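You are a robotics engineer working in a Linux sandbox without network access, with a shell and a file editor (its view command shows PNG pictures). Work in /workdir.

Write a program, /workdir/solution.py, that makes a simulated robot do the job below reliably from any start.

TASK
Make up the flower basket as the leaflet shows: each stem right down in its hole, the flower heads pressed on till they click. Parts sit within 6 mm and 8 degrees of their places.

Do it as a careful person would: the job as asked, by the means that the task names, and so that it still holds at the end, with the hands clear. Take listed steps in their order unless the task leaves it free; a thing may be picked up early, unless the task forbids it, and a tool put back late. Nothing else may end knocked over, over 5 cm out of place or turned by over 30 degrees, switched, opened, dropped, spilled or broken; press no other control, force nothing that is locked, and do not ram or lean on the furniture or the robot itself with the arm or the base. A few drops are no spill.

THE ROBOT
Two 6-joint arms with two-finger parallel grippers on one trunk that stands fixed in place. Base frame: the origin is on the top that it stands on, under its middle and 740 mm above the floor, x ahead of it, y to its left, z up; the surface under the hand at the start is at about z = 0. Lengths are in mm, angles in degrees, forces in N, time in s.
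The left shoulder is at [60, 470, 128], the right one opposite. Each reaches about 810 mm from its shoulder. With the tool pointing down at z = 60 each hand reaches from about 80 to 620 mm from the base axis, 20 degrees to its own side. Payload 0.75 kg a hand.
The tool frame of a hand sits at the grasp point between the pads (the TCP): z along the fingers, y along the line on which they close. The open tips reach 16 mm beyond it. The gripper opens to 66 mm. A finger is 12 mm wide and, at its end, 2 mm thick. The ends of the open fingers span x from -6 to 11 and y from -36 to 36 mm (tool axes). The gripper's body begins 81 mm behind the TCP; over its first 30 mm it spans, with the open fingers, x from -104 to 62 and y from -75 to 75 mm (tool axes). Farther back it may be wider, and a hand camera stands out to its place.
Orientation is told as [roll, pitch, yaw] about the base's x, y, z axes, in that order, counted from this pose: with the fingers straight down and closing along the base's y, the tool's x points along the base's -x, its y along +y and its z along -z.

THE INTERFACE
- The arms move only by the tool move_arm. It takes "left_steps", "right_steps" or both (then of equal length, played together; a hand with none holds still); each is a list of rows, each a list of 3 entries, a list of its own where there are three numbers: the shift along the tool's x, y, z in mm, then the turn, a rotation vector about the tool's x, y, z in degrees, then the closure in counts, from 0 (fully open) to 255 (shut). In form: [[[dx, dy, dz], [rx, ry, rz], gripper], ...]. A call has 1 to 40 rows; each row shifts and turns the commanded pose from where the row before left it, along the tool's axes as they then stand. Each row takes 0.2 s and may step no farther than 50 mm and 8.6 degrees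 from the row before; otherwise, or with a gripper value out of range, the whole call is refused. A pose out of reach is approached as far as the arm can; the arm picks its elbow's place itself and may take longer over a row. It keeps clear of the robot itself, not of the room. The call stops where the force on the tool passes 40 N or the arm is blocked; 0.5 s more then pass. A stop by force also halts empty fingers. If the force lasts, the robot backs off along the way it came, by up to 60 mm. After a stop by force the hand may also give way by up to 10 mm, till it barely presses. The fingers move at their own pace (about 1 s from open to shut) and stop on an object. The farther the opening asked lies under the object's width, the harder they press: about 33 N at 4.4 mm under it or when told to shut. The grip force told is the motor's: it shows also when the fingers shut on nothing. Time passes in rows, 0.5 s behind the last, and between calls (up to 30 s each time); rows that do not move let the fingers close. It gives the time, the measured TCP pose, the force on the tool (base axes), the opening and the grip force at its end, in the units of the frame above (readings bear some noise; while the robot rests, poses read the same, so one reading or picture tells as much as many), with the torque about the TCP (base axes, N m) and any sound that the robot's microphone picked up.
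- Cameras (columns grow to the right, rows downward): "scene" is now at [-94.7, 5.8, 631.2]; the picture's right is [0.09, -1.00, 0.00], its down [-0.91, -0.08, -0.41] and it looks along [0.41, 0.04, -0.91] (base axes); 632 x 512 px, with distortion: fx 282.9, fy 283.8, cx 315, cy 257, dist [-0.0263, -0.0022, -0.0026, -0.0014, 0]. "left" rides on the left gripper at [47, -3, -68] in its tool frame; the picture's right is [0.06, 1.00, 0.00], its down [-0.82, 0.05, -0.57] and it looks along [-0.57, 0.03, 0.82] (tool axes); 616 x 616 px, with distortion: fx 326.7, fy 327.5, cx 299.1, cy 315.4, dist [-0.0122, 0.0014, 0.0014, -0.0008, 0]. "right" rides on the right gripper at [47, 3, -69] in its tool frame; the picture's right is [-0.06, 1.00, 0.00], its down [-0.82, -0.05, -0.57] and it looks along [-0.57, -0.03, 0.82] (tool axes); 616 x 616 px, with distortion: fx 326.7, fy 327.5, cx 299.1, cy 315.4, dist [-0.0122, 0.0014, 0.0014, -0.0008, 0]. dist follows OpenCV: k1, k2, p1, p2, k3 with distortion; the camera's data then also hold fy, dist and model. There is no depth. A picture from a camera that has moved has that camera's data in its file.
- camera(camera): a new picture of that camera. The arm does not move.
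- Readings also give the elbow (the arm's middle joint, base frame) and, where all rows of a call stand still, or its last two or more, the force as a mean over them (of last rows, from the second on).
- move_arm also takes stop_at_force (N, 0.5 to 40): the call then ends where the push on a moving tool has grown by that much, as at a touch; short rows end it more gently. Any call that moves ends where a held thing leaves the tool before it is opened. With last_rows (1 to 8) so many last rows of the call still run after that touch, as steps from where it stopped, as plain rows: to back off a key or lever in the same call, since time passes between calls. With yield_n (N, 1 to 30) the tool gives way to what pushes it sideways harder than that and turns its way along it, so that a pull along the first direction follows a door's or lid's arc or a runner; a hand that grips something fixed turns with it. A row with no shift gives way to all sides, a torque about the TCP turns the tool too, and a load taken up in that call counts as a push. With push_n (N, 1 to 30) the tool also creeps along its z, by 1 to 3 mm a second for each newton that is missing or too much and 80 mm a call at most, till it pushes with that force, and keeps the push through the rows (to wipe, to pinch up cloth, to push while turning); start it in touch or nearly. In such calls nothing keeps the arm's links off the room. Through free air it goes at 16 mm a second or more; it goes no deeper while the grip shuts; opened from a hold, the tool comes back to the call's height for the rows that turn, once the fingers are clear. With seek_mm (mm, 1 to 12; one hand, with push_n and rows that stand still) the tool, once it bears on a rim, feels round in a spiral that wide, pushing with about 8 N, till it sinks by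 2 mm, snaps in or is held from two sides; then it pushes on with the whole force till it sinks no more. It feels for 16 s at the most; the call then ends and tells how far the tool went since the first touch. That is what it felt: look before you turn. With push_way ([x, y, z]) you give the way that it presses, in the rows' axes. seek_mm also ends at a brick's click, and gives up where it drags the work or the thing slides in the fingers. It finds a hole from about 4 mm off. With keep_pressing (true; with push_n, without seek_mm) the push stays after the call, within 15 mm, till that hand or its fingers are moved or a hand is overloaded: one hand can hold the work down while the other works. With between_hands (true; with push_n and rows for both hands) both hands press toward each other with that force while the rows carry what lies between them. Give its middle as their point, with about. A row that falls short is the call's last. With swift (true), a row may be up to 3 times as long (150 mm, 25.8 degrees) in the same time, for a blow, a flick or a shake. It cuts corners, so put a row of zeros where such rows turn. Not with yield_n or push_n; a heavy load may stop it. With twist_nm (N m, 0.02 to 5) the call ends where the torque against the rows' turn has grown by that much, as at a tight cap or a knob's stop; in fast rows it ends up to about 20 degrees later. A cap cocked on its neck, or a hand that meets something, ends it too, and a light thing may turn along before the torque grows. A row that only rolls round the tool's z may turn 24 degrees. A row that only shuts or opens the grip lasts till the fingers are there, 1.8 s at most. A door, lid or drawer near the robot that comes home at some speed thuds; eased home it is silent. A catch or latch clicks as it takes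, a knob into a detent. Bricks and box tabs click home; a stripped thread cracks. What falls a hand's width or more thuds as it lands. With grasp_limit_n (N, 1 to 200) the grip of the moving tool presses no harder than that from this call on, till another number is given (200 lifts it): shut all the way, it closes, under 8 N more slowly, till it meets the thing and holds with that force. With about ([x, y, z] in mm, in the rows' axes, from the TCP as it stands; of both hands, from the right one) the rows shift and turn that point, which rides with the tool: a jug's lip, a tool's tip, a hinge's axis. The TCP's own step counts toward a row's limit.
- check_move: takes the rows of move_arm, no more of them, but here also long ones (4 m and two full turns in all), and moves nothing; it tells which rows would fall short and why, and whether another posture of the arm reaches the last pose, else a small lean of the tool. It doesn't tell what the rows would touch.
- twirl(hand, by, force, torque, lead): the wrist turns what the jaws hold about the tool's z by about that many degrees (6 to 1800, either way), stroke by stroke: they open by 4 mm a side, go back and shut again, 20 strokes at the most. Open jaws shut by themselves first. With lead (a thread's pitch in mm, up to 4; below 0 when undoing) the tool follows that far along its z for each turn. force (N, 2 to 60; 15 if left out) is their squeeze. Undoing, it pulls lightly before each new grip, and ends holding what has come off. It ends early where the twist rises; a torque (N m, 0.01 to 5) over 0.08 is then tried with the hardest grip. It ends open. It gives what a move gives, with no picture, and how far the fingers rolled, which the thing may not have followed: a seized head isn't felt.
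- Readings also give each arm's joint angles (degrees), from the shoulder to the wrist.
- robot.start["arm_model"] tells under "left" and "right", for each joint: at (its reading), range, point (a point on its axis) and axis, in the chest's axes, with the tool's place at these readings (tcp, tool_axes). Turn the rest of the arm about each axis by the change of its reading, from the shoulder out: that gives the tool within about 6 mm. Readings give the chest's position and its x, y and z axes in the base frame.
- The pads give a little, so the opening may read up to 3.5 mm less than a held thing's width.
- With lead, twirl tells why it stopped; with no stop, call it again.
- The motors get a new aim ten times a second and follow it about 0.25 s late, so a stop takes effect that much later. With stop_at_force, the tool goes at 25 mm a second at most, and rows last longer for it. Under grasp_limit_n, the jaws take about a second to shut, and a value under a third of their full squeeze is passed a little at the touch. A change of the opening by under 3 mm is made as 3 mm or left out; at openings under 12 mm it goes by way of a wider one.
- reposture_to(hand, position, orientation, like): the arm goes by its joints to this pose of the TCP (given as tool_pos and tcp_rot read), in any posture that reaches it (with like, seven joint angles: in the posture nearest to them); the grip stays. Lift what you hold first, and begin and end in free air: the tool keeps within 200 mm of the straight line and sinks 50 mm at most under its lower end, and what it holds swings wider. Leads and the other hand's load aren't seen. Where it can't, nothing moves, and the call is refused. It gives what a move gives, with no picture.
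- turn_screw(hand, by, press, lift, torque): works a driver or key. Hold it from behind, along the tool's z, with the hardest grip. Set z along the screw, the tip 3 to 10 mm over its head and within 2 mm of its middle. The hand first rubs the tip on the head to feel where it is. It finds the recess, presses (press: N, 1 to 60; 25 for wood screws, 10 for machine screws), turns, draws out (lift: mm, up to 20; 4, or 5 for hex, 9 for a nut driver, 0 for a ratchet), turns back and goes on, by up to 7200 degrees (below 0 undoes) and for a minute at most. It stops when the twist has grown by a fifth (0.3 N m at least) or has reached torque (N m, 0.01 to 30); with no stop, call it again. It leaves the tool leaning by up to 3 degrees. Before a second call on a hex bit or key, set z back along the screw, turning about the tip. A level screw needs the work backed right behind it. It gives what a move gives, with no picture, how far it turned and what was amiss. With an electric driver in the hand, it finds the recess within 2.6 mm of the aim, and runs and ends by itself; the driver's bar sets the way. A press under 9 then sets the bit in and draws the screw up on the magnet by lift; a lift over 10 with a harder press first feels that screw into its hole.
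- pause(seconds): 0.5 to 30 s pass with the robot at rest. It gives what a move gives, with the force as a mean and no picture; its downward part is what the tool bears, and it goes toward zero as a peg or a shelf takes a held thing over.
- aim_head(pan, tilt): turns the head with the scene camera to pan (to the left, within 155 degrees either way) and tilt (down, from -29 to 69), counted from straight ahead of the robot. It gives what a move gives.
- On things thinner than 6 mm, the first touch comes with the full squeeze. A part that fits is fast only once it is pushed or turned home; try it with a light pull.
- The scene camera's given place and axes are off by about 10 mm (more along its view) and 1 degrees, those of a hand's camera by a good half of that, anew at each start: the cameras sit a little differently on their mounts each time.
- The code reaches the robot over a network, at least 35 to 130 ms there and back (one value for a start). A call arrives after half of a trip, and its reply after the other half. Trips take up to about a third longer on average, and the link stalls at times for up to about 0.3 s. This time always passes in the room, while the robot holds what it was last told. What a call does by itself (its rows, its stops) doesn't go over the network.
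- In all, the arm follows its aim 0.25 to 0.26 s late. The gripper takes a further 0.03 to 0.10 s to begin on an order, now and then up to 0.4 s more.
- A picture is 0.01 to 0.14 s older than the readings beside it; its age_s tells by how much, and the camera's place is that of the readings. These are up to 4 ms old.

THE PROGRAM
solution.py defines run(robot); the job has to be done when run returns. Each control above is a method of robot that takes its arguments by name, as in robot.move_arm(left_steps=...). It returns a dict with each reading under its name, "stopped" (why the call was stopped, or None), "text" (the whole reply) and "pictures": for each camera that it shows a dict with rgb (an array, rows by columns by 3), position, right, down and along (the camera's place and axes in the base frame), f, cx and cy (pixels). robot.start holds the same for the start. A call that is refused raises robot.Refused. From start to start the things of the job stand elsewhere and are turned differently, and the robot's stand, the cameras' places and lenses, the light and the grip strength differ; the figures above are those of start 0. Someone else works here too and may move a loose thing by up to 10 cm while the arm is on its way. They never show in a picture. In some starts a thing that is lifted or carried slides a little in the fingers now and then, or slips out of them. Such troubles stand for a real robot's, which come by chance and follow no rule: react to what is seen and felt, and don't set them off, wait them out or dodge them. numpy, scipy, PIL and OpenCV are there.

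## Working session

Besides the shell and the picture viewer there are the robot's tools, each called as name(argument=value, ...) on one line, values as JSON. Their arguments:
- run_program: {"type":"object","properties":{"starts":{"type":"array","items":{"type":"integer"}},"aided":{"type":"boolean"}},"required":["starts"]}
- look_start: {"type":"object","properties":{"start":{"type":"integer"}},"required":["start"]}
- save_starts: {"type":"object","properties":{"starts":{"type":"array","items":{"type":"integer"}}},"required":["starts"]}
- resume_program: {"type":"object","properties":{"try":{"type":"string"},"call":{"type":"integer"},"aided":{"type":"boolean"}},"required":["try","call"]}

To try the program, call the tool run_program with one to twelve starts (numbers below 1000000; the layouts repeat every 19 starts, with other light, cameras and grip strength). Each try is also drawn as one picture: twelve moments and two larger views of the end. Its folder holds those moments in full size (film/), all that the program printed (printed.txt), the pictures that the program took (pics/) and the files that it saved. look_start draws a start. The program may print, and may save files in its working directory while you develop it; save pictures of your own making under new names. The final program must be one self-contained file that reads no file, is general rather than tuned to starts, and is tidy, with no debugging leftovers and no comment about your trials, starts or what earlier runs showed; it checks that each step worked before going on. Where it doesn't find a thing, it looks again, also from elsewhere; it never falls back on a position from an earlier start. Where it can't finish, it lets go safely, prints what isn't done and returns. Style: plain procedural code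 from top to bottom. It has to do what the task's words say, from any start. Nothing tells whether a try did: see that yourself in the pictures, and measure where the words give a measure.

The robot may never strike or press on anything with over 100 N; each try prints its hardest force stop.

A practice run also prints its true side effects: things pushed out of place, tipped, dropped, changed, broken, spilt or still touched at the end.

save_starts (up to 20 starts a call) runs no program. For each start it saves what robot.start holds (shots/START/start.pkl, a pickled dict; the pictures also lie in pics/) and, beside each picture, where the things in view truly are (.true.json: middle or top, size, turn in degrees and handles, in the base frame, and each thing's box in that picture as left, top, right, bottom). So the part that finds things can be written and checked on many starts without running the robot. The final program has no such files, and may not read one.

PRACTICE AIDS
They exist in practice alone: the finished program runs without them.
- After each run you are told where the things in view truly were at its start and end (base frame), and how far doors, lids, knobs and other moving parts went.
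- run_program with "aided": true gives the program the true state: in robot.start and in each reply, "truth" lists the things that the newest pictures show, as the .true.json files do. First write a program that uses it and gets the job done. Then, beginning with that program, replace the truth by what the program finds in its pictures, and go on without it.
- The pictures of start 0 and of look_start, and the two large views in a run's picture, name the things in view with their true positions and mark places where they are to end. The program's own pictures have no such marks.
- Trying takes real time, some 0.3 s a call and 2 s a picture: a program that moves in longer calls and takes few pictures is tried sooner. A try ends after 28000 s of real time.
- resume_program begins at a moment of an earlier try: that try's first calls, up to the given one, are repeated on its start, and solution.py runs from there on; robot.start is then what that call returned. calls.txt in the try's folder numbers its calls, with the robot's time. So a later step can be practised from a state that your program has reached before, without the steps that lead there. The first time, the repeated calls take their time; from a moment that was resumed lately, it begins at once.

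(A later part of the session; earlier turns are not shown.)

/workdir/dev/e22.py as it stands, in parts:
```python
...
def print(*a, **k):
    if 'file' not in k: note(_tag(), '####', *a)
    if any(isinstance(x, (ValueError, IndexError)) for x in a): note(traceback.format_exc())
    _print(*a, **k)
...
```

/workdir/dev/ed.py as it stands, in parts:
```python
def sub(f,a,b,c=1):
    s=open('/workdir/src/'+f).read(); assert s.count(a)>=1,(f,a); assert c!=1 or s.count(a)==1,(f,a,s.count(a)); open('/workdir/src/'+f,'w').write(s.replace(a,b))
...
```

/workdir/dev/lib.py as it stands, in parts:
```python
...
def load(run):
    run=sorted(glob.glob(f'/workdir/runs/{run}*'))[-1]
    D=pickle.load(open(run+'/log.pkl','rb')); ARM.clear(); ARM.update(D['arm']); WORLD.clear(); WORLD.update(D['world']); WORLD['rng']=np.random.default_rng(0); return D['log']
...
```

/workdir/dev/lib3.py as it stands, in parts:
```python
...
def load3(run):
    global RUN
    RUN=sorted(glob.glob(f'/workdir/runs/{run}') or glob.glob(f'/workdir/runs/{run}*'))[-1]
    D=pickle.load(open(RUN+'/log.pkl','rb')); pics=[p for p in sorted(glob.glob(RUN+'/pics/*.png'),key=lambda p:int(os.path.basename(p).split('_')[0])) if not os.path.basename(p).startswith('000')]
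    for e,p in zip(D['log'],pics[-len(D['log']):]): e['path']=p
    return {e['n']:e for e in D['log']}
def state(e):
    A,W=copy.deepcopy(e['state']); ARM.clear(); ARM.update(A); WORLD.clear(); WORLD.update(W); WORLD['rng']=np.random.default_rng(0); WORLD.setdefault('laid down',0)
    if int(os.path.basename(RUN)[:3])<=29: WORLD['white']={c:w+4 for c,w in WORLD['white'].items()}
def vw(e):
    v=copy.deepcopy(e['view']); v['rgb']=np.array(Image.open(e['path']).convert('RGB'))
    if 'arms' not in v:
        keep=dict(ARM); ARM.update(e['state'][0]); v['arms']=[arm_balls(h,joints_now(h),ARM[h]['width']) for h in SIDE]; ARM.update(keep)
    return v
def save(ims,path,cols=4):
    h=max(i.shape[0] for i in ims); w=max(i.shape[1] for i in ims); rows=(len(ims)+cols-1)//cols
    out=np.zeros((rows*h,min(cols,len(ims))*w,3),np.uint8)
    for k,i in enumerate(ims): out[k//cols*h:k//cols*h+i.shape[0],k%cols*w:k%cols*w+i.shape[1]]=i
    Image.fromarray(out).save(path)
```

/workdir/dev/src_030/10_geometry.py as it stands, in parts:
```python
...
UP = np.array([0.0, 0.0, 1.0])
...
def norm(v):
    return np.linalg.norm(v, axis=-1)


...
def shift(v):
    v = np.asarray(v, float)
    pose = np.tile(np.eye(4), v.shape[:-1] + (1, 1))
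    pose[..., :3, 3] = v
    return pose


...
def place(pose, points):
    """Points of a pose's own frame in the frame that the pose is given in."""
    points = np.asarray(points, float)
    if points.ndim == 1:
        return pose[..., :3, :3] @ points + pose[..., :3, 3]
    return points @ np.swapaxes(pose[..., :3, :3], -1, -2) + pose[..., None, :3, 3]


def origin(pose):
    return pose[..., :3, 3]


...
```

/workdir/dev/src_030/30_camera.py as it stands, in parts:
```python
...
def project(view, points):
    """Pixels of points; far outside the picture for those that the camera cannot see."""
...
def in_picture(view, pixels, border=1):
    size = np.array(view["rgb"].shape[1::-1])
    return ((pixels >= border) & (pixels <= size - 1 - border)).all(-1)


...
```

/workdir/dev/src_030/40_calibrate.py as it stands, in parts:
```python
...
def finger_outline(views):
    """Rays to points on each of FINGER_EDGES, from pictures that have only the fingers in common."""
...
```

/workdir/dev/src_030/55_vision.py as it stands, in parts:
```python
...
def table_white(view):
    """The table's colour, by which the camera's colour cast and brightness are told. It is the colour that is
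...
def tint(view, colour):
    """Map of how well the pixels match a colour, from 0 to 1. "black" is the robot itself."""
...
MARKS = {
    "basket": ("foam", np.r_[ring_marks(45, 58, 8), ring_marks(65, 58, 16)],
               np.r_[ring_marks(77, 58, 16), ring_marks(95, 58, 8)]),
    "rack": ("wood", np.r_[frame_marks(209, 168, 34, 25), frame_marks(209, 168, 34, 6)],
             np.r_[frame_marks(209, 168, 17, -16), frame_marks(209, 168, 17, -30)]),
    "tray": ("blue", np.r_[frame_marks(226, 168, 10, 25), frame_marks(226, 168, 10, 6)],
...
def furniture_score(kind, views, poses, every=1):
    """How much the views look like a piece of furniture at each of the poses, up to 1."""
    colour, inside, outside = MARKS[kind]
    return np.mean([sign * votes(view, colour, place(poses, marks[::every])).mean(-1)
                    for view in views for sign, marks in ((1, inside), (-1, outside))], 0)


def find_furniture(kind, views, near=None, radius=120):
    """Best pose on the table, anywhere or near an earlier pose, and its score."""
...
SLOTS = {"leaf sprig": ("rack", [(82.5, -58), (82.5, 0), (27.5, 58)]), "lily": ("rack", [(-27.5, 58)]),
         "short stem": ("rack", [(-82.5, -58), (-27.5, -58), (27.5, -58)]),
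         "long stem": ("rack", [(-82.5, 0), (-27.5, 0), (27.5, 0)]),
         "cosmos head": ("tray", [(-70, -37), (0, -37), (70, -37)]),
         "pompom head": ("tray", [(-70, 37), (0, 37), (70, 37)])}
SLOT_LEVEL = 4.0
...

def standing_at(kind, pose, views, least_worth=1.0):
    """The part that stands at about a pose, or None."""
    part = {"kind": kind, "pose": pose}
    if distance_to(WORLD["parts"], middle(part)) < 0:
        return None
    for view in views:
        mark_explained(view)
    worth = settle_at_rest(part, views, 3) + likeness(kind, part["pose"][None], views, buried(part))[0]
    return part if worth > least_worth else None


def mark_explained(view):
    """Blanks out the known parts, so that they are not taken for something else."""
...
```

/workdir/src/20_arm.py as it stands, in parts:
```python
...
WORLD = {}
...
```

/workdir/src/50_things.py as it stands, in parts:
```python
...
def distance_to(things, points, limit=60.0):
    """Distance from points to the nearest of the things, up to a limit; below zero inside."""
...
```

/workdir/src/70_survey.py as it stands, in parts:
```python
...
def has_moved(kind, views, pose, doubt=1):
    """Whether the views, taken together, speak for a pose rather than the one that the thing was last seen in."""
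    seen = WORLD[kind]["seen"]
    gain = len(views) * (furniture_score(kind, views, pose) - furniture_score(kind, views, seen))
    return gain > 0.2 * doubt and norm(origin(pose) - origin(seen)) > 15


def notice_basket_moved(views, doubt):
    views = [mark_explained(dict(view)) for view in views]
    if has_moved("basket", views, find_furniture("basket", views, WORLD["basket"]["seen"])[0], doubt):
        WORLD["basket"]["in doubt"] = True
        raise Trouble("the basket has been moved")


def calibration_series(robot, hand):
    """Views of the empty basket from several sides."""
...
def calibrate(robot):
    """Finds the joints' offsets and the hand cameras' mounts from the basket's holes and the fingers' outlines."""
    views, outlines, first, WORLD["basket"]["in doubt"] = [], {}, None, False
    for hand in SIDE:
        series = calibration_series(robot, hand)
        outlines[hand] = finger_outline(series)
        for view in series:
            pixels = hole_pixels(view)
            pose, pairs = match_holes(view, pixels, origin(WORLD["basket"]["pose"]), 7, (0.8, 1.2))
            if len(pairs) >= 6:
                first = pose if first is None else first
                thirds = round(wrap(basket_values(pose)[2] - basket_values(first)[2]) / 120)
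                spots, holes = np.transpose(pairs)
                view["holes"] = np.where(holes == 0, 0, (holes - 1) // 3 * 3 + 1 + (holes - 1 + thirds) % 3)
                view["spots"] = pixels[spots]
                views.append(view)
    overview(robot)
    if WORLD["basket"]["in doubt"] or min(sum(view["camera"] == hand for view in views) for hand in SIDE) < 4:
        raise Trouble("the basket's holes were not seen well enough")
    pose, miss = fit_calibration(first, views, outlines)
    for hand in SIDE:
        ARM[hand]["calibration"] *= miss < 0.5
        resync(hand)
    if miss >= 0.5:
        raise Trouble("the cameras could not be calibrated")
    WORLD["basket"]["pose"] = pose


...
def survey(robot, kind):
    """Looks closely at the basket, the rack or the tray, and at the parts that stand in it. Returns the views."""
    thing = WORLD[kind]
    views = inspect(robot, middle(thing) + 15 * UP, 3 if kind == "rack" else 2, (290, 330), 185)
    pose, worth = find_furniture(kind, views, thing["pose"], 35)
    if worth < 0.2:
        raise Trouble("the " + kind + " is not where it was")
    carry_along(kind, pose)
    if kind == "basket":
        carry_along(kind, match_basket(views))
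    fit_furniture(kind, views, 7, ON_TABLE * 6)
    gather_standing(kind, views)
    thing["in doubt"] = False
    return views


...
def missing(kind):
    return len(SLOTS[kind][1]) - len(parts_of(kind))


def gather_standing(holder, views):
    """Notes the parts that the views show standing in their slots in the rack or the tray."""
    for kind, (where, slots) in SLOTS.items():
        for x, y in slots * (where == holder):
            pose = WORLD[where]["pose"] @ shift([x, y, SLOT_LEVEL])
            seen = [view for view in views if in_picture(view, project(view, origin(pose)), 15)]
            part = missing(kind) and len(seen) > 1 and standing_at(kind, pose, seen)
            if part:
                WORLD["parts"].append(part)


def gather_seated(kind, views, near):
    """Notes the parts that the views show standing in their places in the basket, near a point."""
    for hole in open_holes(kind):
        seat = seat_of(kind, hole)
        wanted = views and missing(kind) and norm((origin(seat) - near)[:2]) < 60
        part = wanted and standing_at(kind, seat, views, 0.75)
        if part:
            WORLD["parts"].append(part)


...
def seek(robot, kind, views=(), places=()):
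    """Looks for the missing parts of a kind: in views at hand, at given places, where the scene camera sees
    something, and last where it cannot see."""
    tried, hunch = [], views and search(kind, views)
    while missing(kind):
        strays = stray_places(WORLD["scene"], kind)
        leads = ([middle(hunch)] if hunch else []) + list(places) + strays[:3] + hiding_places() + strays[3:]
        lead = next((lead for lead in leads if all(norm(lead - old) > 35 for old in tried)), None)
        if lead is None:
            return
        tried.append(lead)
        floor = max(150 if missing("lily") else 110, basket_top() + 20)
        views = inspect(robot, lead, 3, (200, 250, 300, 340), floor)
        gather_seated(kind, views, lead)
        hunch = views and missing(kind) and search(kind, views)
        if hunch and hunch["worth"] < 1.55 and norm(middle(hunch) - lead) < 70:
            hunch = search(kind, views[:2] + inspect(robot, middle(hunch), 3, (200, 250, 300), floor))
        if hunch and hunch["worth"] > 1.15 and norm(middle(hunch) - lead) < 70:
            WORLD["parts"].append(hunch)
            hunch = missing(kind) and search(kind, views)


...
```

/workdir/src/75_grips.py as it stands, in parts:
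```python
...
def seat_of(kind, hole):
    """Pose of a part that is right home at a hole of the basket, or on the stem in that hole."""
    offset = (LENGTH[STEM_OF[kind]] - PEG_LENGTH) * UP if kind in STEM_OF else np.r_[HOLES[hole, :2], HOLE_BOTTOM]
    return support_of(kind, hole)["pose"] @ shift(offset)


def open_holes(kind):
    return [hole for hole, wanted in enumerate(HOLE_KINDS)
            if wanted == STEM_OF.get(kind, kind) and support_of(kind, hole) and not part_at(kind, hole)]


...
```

```bash
cd /workdir && cat > dev/t1.py <<'EOF'
exec(open('/workdir/dev/lib3.py').read())
S=pickle.load(open('/workdir/dev/slot0.pkl','rb'))+pickle.load(open('/workdir/dev/slot1.pkl','rb'))
print({(d[0]) for d in S if d[3] and d[4]+d[5]<0.5})
L=load3('039_start2013')
ns=[n for n in L if 229<n<=236]
print([(n,L[n]['view']['camera'],L[n]['stack'][-3:]) for n in ns])
state(L[ns[1]])
views=[mark_explained(vw(L[n])) for n in ns[:2]]
seen=WORLD['basket']['seen']; pose=find_furniture('basket',views,seen)[0]
print(origin(seen),origin(pose),origin(WORLD['basket']['pose']))
for v in views: print(v['camera'],furniture_score('basket',[v],seen),furniture_score('basket',[v],pose))
ims=[]
for v in views:
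    im=v['rgb'].copy()
    for P,c in((seen,(255,0,0)),(pose,(0,0,255))):
        for p in project(v,place(P,MARKS['basket'][1])): cv2.circle(im,tuple(p.round().astype(int).tolist()),2,c,-1)
    ims+= [im,np.dstack([(tint(v,'foam')*255).astype(np.uint8)]*3)]
save(ims,'/workdir/dev/a.png',2)
EOF
python dev/t1.py
```

```text
{'028_start63'}
[(232, 'right', ['hover', 'g', 'measure']), (233, 'scene', ['hover', 'g', 'measure']), (236, 'scene', ['g', 'take_stock', 'overview'])]
[282.25  18.08   0.  ] [414.2  132.01   0.  ] [282.49  14.74  -0.  ]
right 0.0 0.19648533
scene 0.020833334 0.0703125
```

View /workdir/dev/a.png

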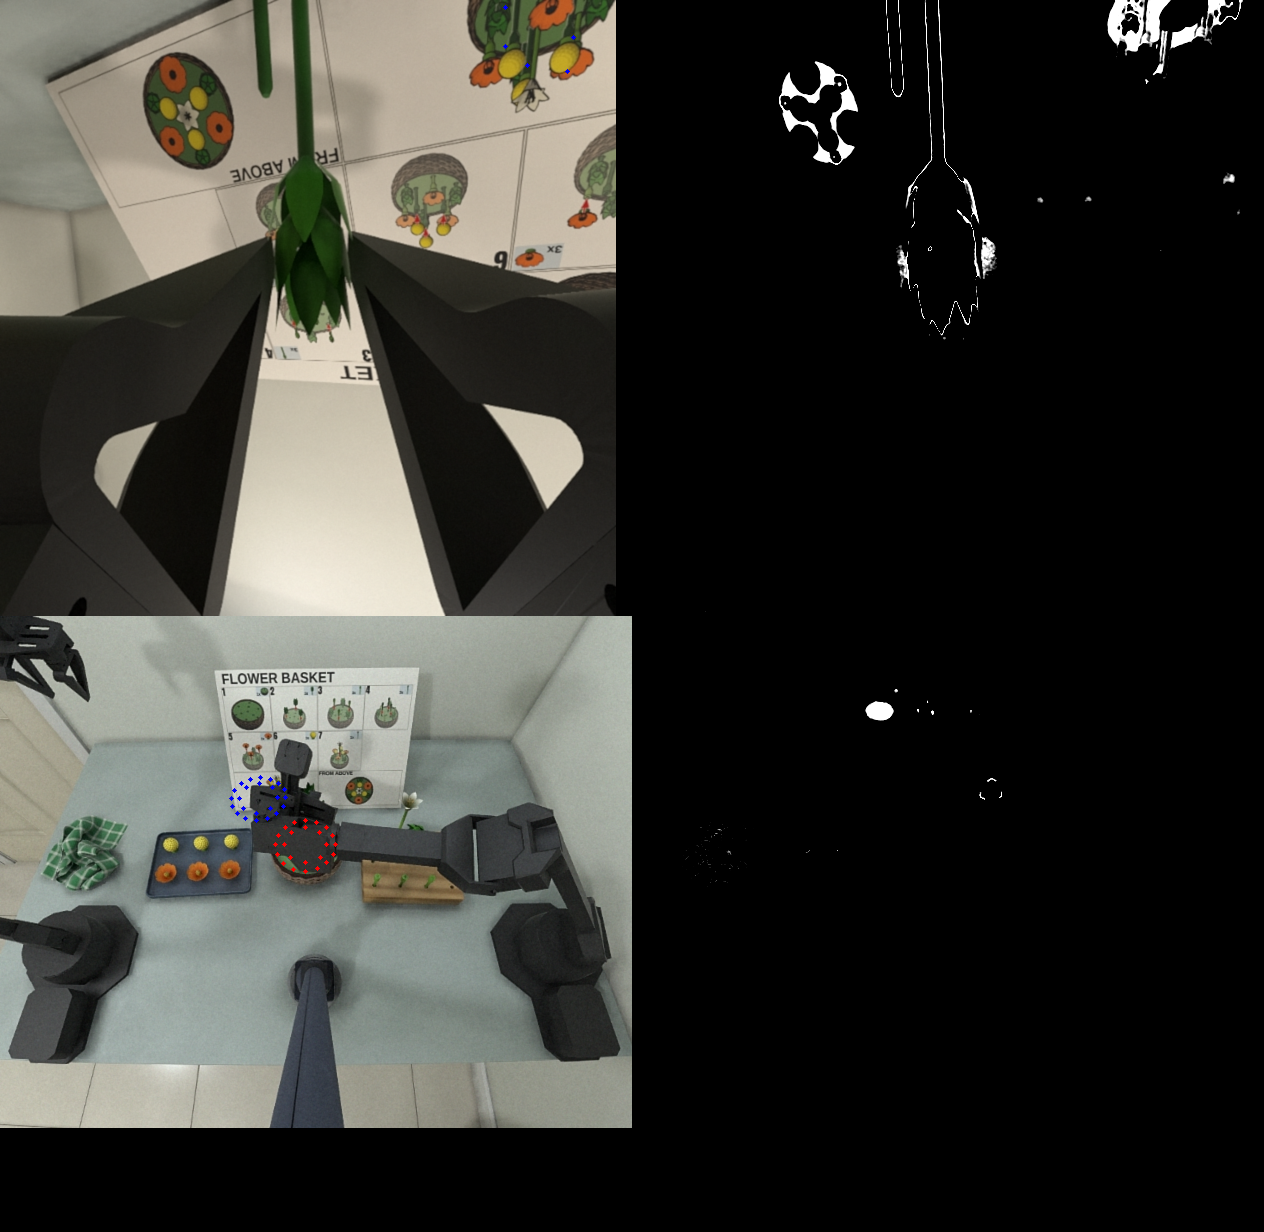

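```bash
cd /workdir && cat dev/ed.py && python - <<'EOF'
exec(open('/workdir/dev/ed.py').read())
sub('70_survey','''        series = calibration_series(robot, hand)
        outlines[hand] = finger_outline(series)
''','''        series = calibration_series(robot, hand)
        WORLD["white"][hand] = np.median([table_white(view) for view in series], axis=0)
        outlines[hand] = finger_outline(series)
''')
sub('70_survey','''    if has_moved("basket", views, find_furniture("basket", views, WORLD["basket"]["seen"])[0], doubt):
''','''    pose = find_furniture("basket", views, WORLD["basket"]["seen"])[0]
    if has_moved("basket", views, pose, doubt) and distance_to([WORLD["leaflet"]], origin(pose) + UP, 80.0) > 55:
''')
sub('70_survey','''def gather_standing(holder, views):
    """Notes the parts that the views show standing in their slots in the rack or the tray."""
    for kind, (where, slots) in SLOTS.items():
        for x, y in slots * (where == holder):
            pose = WORLD[where]["pose"] @ shift([x, y, SLOT_LEVEL])
            seen = [view for view in views if in_picture(view, project(view, origin(pose)), 15)]
            part = missing(kind) and len(seen) > 1 and standing_at(kind, pose, seen)
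            if part:
                WORLD["parts"].append(part)


def gather_seated(kind, views, near):
    """Notes the parts that the views show standing in their places in the basket, near a point."""
    for hole in open_holes(kind):
        seat = seat_of(kind, hole)
        wanted = views and missing(kind) and norm((origin(seat) - near)[:2]) < 60
        part = wanted and standing_at(kind, seat, views, 0.75)
        if part:
            WORLD["parts"].append(part)
''','''def slot_poses(kind):
    holder, slots = SLOTS[kind]
    return [WORLD[holder]["pose"] @ shift([x, y, SLOT_LEVEL]) for x, y in slots]


def gather_standing(kind, poses, views, least_worth):
    """Notes the parts of a kind that the views show standing at about the poses."""
    for pose in poses:
        seen = [view for view in views if in_picture(view, project(view, origin(pose)), 15)]
        part = missing(kind) and len(seen) > 1 and standing_at(kind, pose, seen, least_worth)
        if part:
            WORLD["parts"].append(part)
''')
sub('70_survey','''    gather_standing(kind, views)
    thing["in doubt"] = False
''','''    for held, (holder, _) in SLOTS.items():
        if holder == kind:
            gather_standing(held, slot_poses(held), views, 0.9)
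    thing["in doubt"] = False
''')
sub('70_survey','''        gather_seated(kind, views, lead)
''','''        for poses, least_worth in ((slot_poses(kind), 1.0), ([seat_of(kind, hole) for hole in open_holes(kind)], 0.75)):
            gather_standing(kind, [pose for pose in poses if norm((origin(pose) - lead)[:2]) < 60], views, least_worth)
''')
sub('55_vision','def standing_at(kind, pose, views, least_worth=1.0):','def standing_at(kind, pose, views, least_worth):')
EOF
awk 'length>120' src/*.py; cat src/40_calibrate.py | sed -n 1,60p; cat src/60_plan.py | sed -n 150,215p
```

```text
def sub(f,a,b,c=1):
    s=open('/workdir/src/'+f).read(); assert s.count(a)>=1,(f,a); assert c!=1 or s.count(a)==1,(f,a,s.count(a)); open('/workdir/src/'+f,'w').write(s.replace(a,b))
def between(f,a,b,new):
    s=open('/workdir/src/'+f).read(); i=s.index(a); j=s.index(b,i) if b else len(s); open('/workdir/src/'+f,'w').write(s[:i]+new+s[j:])


# ---------------------------------------------------------------- the basket's holes and self-calibration

HOLE_LEVEL = 53.5
HOLE_RINGS = {"lily": (0, [0]), "long stem": (34.95, [0, 120, 240]),
              "short stem": (55.9, [60, 180, 300]), "leaf sprig": (61.8, [0, 120, 240])}
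HOLE_KINDS = [kind for kind, (_, angles) in HOLE_RINGS.items() for _ in angles]
HOLES = np.array([place(turn(2, angle), [radius, 0, HOLE_LEVEL])
                  for radius, angles in HOLE_RINGS.values() for angle in angles])
# Outline of the open fingers as a hand's camera sees it: back, end and inner edge, in the tool frame.
FINGER_EDGES = np.array([[[16.8, -50.7, -25], [8.5, -33.33, 16]], [[8.0, -33, 16], [-1.85, -33, 16]],
                         [[-1.88, -32.96, 16], [-18.2, -37.0, -35]], [[16.7, 51.1, -25], [8.04, 35.02, 16]],
                         [[8.0, 32.93, 16], [-1.85, 32.93, 16]], [[-1.79, 32.9, 16], [-17.3, 36.4, -35]]])
CALIBRATION_SPREAD = np.r_[1.2, 1.2, 1.2, 3, 3, 4, 6, 6, 6, 0.6, 0.6, 0.6, 0.4]


def hole_pixels(view):
    """Middles of the small dark spots that have foam all round them."""
    green = cv2.GaussianBlur(view["rgb"][..., 1].astype(np.float32), (0, 0), 0.6)
    small = view["camera"] == "scene"
    ground = cv2.medianBlur(view["rgb"], 11 if small else 39).astype(np.float32) + 1
    balanced = ground / WORLD["white"][view["camera"]]
    foam = (balanced[..., 1] > 1.06 * balanced[..., 0]) & (balanced[..., 1] > 1.13 * balanced[..., 2])
    shade = green / ground[..., 1]
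    labels, _ = ndimage.label((shade < (0.75 if small else 0.62)) & foam)
    found, areas = [], np.bincount(labels.ravel())
    for label, box in enumerate(ndimage.find_objects(labels), 1):
        gap = 2 if small else int(np.clip(0.5 * np.sqrt(areas[label]), 4, 10))
        if min(box[0].start, box[1].start) <= gap or box[0].stop + gap >= len(green) \
                or box[1].stop + gap >= green.shape[1]:
            continue
        box = tuple(slice(side.start - gap - 1, side.stop + gap + 1) for side in box)
        spot = labels[box] == label
        distance = ndimage.distance_transform_edt(~spot)
        around = shade[box][(distance > gap - 0.5) & (distance <= gap + 1)]
        if (1 if small else 6) <= areas[label] <= 700 and np.percentile(around, 8) > 0.8:
            weight = np.clip((0.85 if small else 0.75) - shade[box], 0, 0.3) * (distance <= 2)
            found.append(np.array(ndimage.center_of_mass(weight))[::-1] + [box[1].start, box[0].start])
    return np.array(found).reshape(-1, 2)


def match_holes(view, pixels, near, tolerance, scales=(1.0,)):
    """Lays the pattern of holes over dark spots. Returns the basket's pose and the (spot, hole) pairs."""
    spots = at_height(view, pixels, HOLE_LEVEL) @ [1, 1j, 0]
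    kept = np.nonzero(abs(spots - near @ [1, 1j, 0]) < 190)[0][:30]
    if len(kept) < 3:
        return None, []
    spots, holes = spots[kept], HOLES @ [1, 1j, 0]
    i, j, a, b = grid(range(len(spots)), range(len(spots)), range(len(holes)), range(len(holes)))
    wanted = (i < j) & (a != b)
    i, j, a, b = i[wanted], j[wanted], a[wanted], b[wanted]
    spin = (spots[j] - spots[i]) / (holes[b] - holes[a])
    wanted = (abs(spin) > min(scales) - 0.04) & (abs(spin) < max(scales) + 0.04)
    if not wanted.any():
        return None, []
    spin, middle = spin[wanted], (spots[i] - spin * holes[a])[wanted]
    gaps = abs(spots[None, :, None] - (middle[:, None] + spin[:, None] * holes)[:, None])
    best = np.argmin(np.minimum(gaps.min(1), tolerance).sum(1))
    pairs = [(kept[gaps[best, :, hole].argmin()], hole) for hole in range(len(holes))
    if route is None:
        raise Trouble("no free way for the arm")
    drive(robot, hand, route)


def travel_to_best(robot, hand, postures, worth):
    """Takes an arm to the best of some postures that it has a free way to. Returns which one that is."""
    for margin in (16, 16, 16, 12, 9, 7, 7):
        best = np.argmax(worth)
        route = find_route(hand, postures[best], margin)
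        if route:
            drive(robot, hand, route)
            return best
        worth = worth - 100 * (norm(postures - postures[best]) < 40)
    raise Trouble("no free way for the arm")


# ---------------------------------------------------------------- where to look from

def aimed(hand, target, heading, slant, distance, above_middle=18.0):
    """Tool poses whose camera sees a target, a little above the picture's middle, along a ray with a heading and a
    slant from straight down."""
    axes = pointing(heading, slant + above_middle - 35)
    ray = axis_of(pointing(heading, slant))
    return shift(target - ray * np.asarray(distance)[..., None] - place(axes, origin(camera_mount(hand)))) @ axes


def free_sight(eyes, targets, things, balls=None):
    """Least gap, up to 8 mm, between the things and the lines of sight from each eye to the targets."""
    rays = unit(eyes[:, None] - targets)
    points = targets[:, None] + rays[:, :, None] * np.arange(14, 150, 4.0)[:, None]
    gaps = distance_to(things, points, 8.0).min((1, 2))
    return np.minimum(gaps, gap_to_balls(points[:, :, ::2], 0, balls).min(1)) if balls else gaps


def viewpoints(hand, target, slants, distances, other=None, floor=0.0):
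    """Postures with room to spare from which a hand's camera sees a target, and the camera's places."""
    heading, slant, distance = grid(np.arange(-180, 180, 10.0), slants, distances)
    tools = aimed(hand, target, heading, slant, distance)
    joints = joints_for(hand, tools)
    good = clearance(hand, joints, FULL_OPENING, standing_things(), load_of(hand), other, floor) > 14
    good &= abs(joints[:, 5]) < 150
    return joints[good], origin(tools @ camera_mount(hand))[good]


def inspect(robot, target, count, distances=(250, 300), floor=160.0):
    """Views of a place from different sides, by the hand that is better placed for it."""
    hands = sorted(SIDE, key=lambda hand: norm(SHOULDER[hand] - target) + 500 * bool(ARM[hand]["holds"]))
    for hand in hands:
        joints, eyes = viewpoints(hand, target, [12, 25, 38], distances, floor=floor)
        if len(joints) > 4 * count:
            break
    if not len(joints):
        return []
    travel(robot, OTHER[hand], rest_joints(OTHER[hand]))
    if ARM[hand]["holds"] is None and ARM[hand]["closure"]:
        set_opening(robot, hand, FULL_OPENING)
    rays, views, things = unit(eyes - target), [], standing_things()
    worth = 2 * np.mean([free_sight(eyes, target + way[None], things) for way in ring_marks(25, 0, 4)], axis=0)
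    apart = np.full(len(joints), 42.0)
    for _ in range(count):
        effort = 0.03 * norm(joints - ARM[hand]["aim"]) + 0.03 * norm(eyes - target)
        best = travel_to_best(robot, hand, joints, worth + apart - effort)
        views.append(look(robot, hand))
        apart = np.minimum(apart, angle_between(rays, rays[best]))
    return viewsTraceback (most recent call last):
  File "<stdin>", line 2, in <module>
  File "<string>", line 2, in sub
FileNotFoundError: [Errno 2] No such file or directory: '/workdir/src/70_survey'
```

```bash
cd /workdir && python - <<'EOF'
exec(open('/workdir/dev/ed.py').read())
sub('70_survey.py','''        series = calibration_series(robot, hand)
        outlines[hand] = finger_outline(series)
''','''        series, white = calibration_series(robot, hand), WORLD["white"][hand]
        white *= np.median([1] + [table_white(view)[1] / white[1] for view in series])
        outlines[hand] = finger_outline(series)
''')
sub('70_survey.py','''    """Finds the joints' offsets and the hand cameras' mounts from the basket's holes and the fingers' outlines."""
''','''    """Finds the joints' offsets and the hand cameras' mounts from the basket's holes and the fingers' outlines,
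    and those cameras' brightness from the table."""
''')
sub('70_survey.py','''    if has_moved("basket", views, find_furniture("basket", views, WORLD["basket"]["seen"])[0], doubt):
''','''    pose = find_furniture("basket", views, WORLD["basket"]["seen"])[0]
    if has_moved("basket", views, pose, doubt) and distance_to([WORLD["leaflet"]], origin(pose) + UP) > 55:
''')
sub('70_survey.py','''def gather_standing(holder, views):
    """Notes the parts that the views show standing in their slots in the rack or the tray."""
    for kind, (where, slots) in SLOTS.items():
        for x, y in slots * (where == holder):
            pose = WORLD[where]["pose"] @ shift([x, y, SLOT_LEVEL])
            seen = [view for view in views if in_picture(view, project(view, origin(pose)), 15)]
            part = missing(kind) and len(seen) > 1 and standing_at(kind, pose, seen)
            if part:
                WORLD["parts"].append(part)


def gather_seated(kind, views, near):
    """Notes the parts that the views show standing in their places in the basket, near a point."""
    for hole in open_holes(kind):
        seat = seat_of(kind, hole)
        wanted = views and missing(kind) and norm((origin(seat) - near)[:2]) < 60
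        part = wanted and standing_at(kind, seat, views, 0.75)
        if part:
            WORLD["parts"].append(part)
''','''def slot_poses(kind):
    holder, slots = SLOTS[kind]
    return [WORLD[holder]["pose"] @ shift([x, y, SLOT_LEVEL]) for x, y in slots]


def gather_standing(kind, poses, views, least_worth):
    """Notes the parts of a kind that the views show standing at about the poses."""
    for pose in poses:
        seen = [view for view in views if in_picture(view, project(view, origin(pose)), 15)]
        part = missing(kind) and len(seen) > 1 and standing_at(kind, pose, seen, least_worth)
        if part:
            WORLD["parts"].append(part)
''')
sub('70_survey.py','''    gather_standing(kind, views)
    thing["in doubt"] = False
''','''    for held, (holder, _) in SLOTS.items():
        if holder == kind:
            gather_standing(held, slot_poses(held), views, 0.9)
    thing["in doubt"] = False
''')
sub('70_survey.py','''        gather_seated(kind, views, lead)
''','''        for poses, least_worth in ((slot_poses(kind), 1.0), ([seat_of(kind, hole) for hole in open_holes(kind)], 0.75)):
            gather_standing(kind, [pose for pose in poses if norm((origin(pose) - lead)[:2]) < 60], views, least_worth)
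''')
sub('55_vision.py','def standing_at(kind, pose, views, least_worth=1.0):','def standing_at(kind, pose, views, least_worth):')
EOF
awk 'length>120' src/*.py; dev/build.sh
cat > dev/t1.py <<'EOF'
exec(open('/workdir/dev/lib3.py').read())
L=load3('039_start2013')
state(L[233])
print(distance_to([WORLD['leaflet']],np.array([414.2,132,1.])),distance_to([WORLD['leaflet']],origin(WORLD['basket']['pose'])+UP), origin(WORLD['leaflet']['pose']))
EOF
python dev/t1.py; cat dev/lib.py | head -20
```

```text
4.7734855848149325 60.0 [425.26 -19.79   0.  ]
import glob,sys,os
sys.path.insert(0,'/workdir/dev')
for f in sorted(glob.glob('/workdir/src/*.py')): exec(compile(open(f).read(),f,'exec'))
exec(open('/workdir/dev/devlib.py').read())
from mont import mont
from PIL import Image
def load(run):
    run=sorted(glob.glob(f'/workdir/runs/{run}*'))[-1]
    D=pickle.load(open(run+'/log.pkl','rb')); ARM.clear(); ARM.update(D['arm']); WORLD.clear(); WORLD.update(D['world']); WORLD['rng']=np.random.default_rng(0); return D['log']
def rectify(view,foot,axis,length,half=28,res=0.1):
    # picture laid onto the plane through the axis that faces the camera
    side=unit(np.cross(axis,foot-origin(view['pose'])))
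    s,t=np.meshgrid(np.arange(length+4,-4,-res),np.arange(-half,half,res),indexing='ij')
    im=sample(view['rgb'],project(view,foot+s[...,None]*axis+t[...,None]*side))
    im=(255*(im/255.)**.7).astype(np.uint8)
    for k in range(0,int(length)+4,10):
        y=int((length+4-k)/res); cv2.line(im,(0,y),(25,y),(255,0,0),1); cv2.putText(im,str(k),(0,y),0,.5,(255,0,0))
    for k in range(-20,21,10): x=int((k+half)/res); cv2.line(im,(x,0),(x,15),(255,0,0),1)
    return im
def plot(Y,title='',w=800,h=330,X=None):
```

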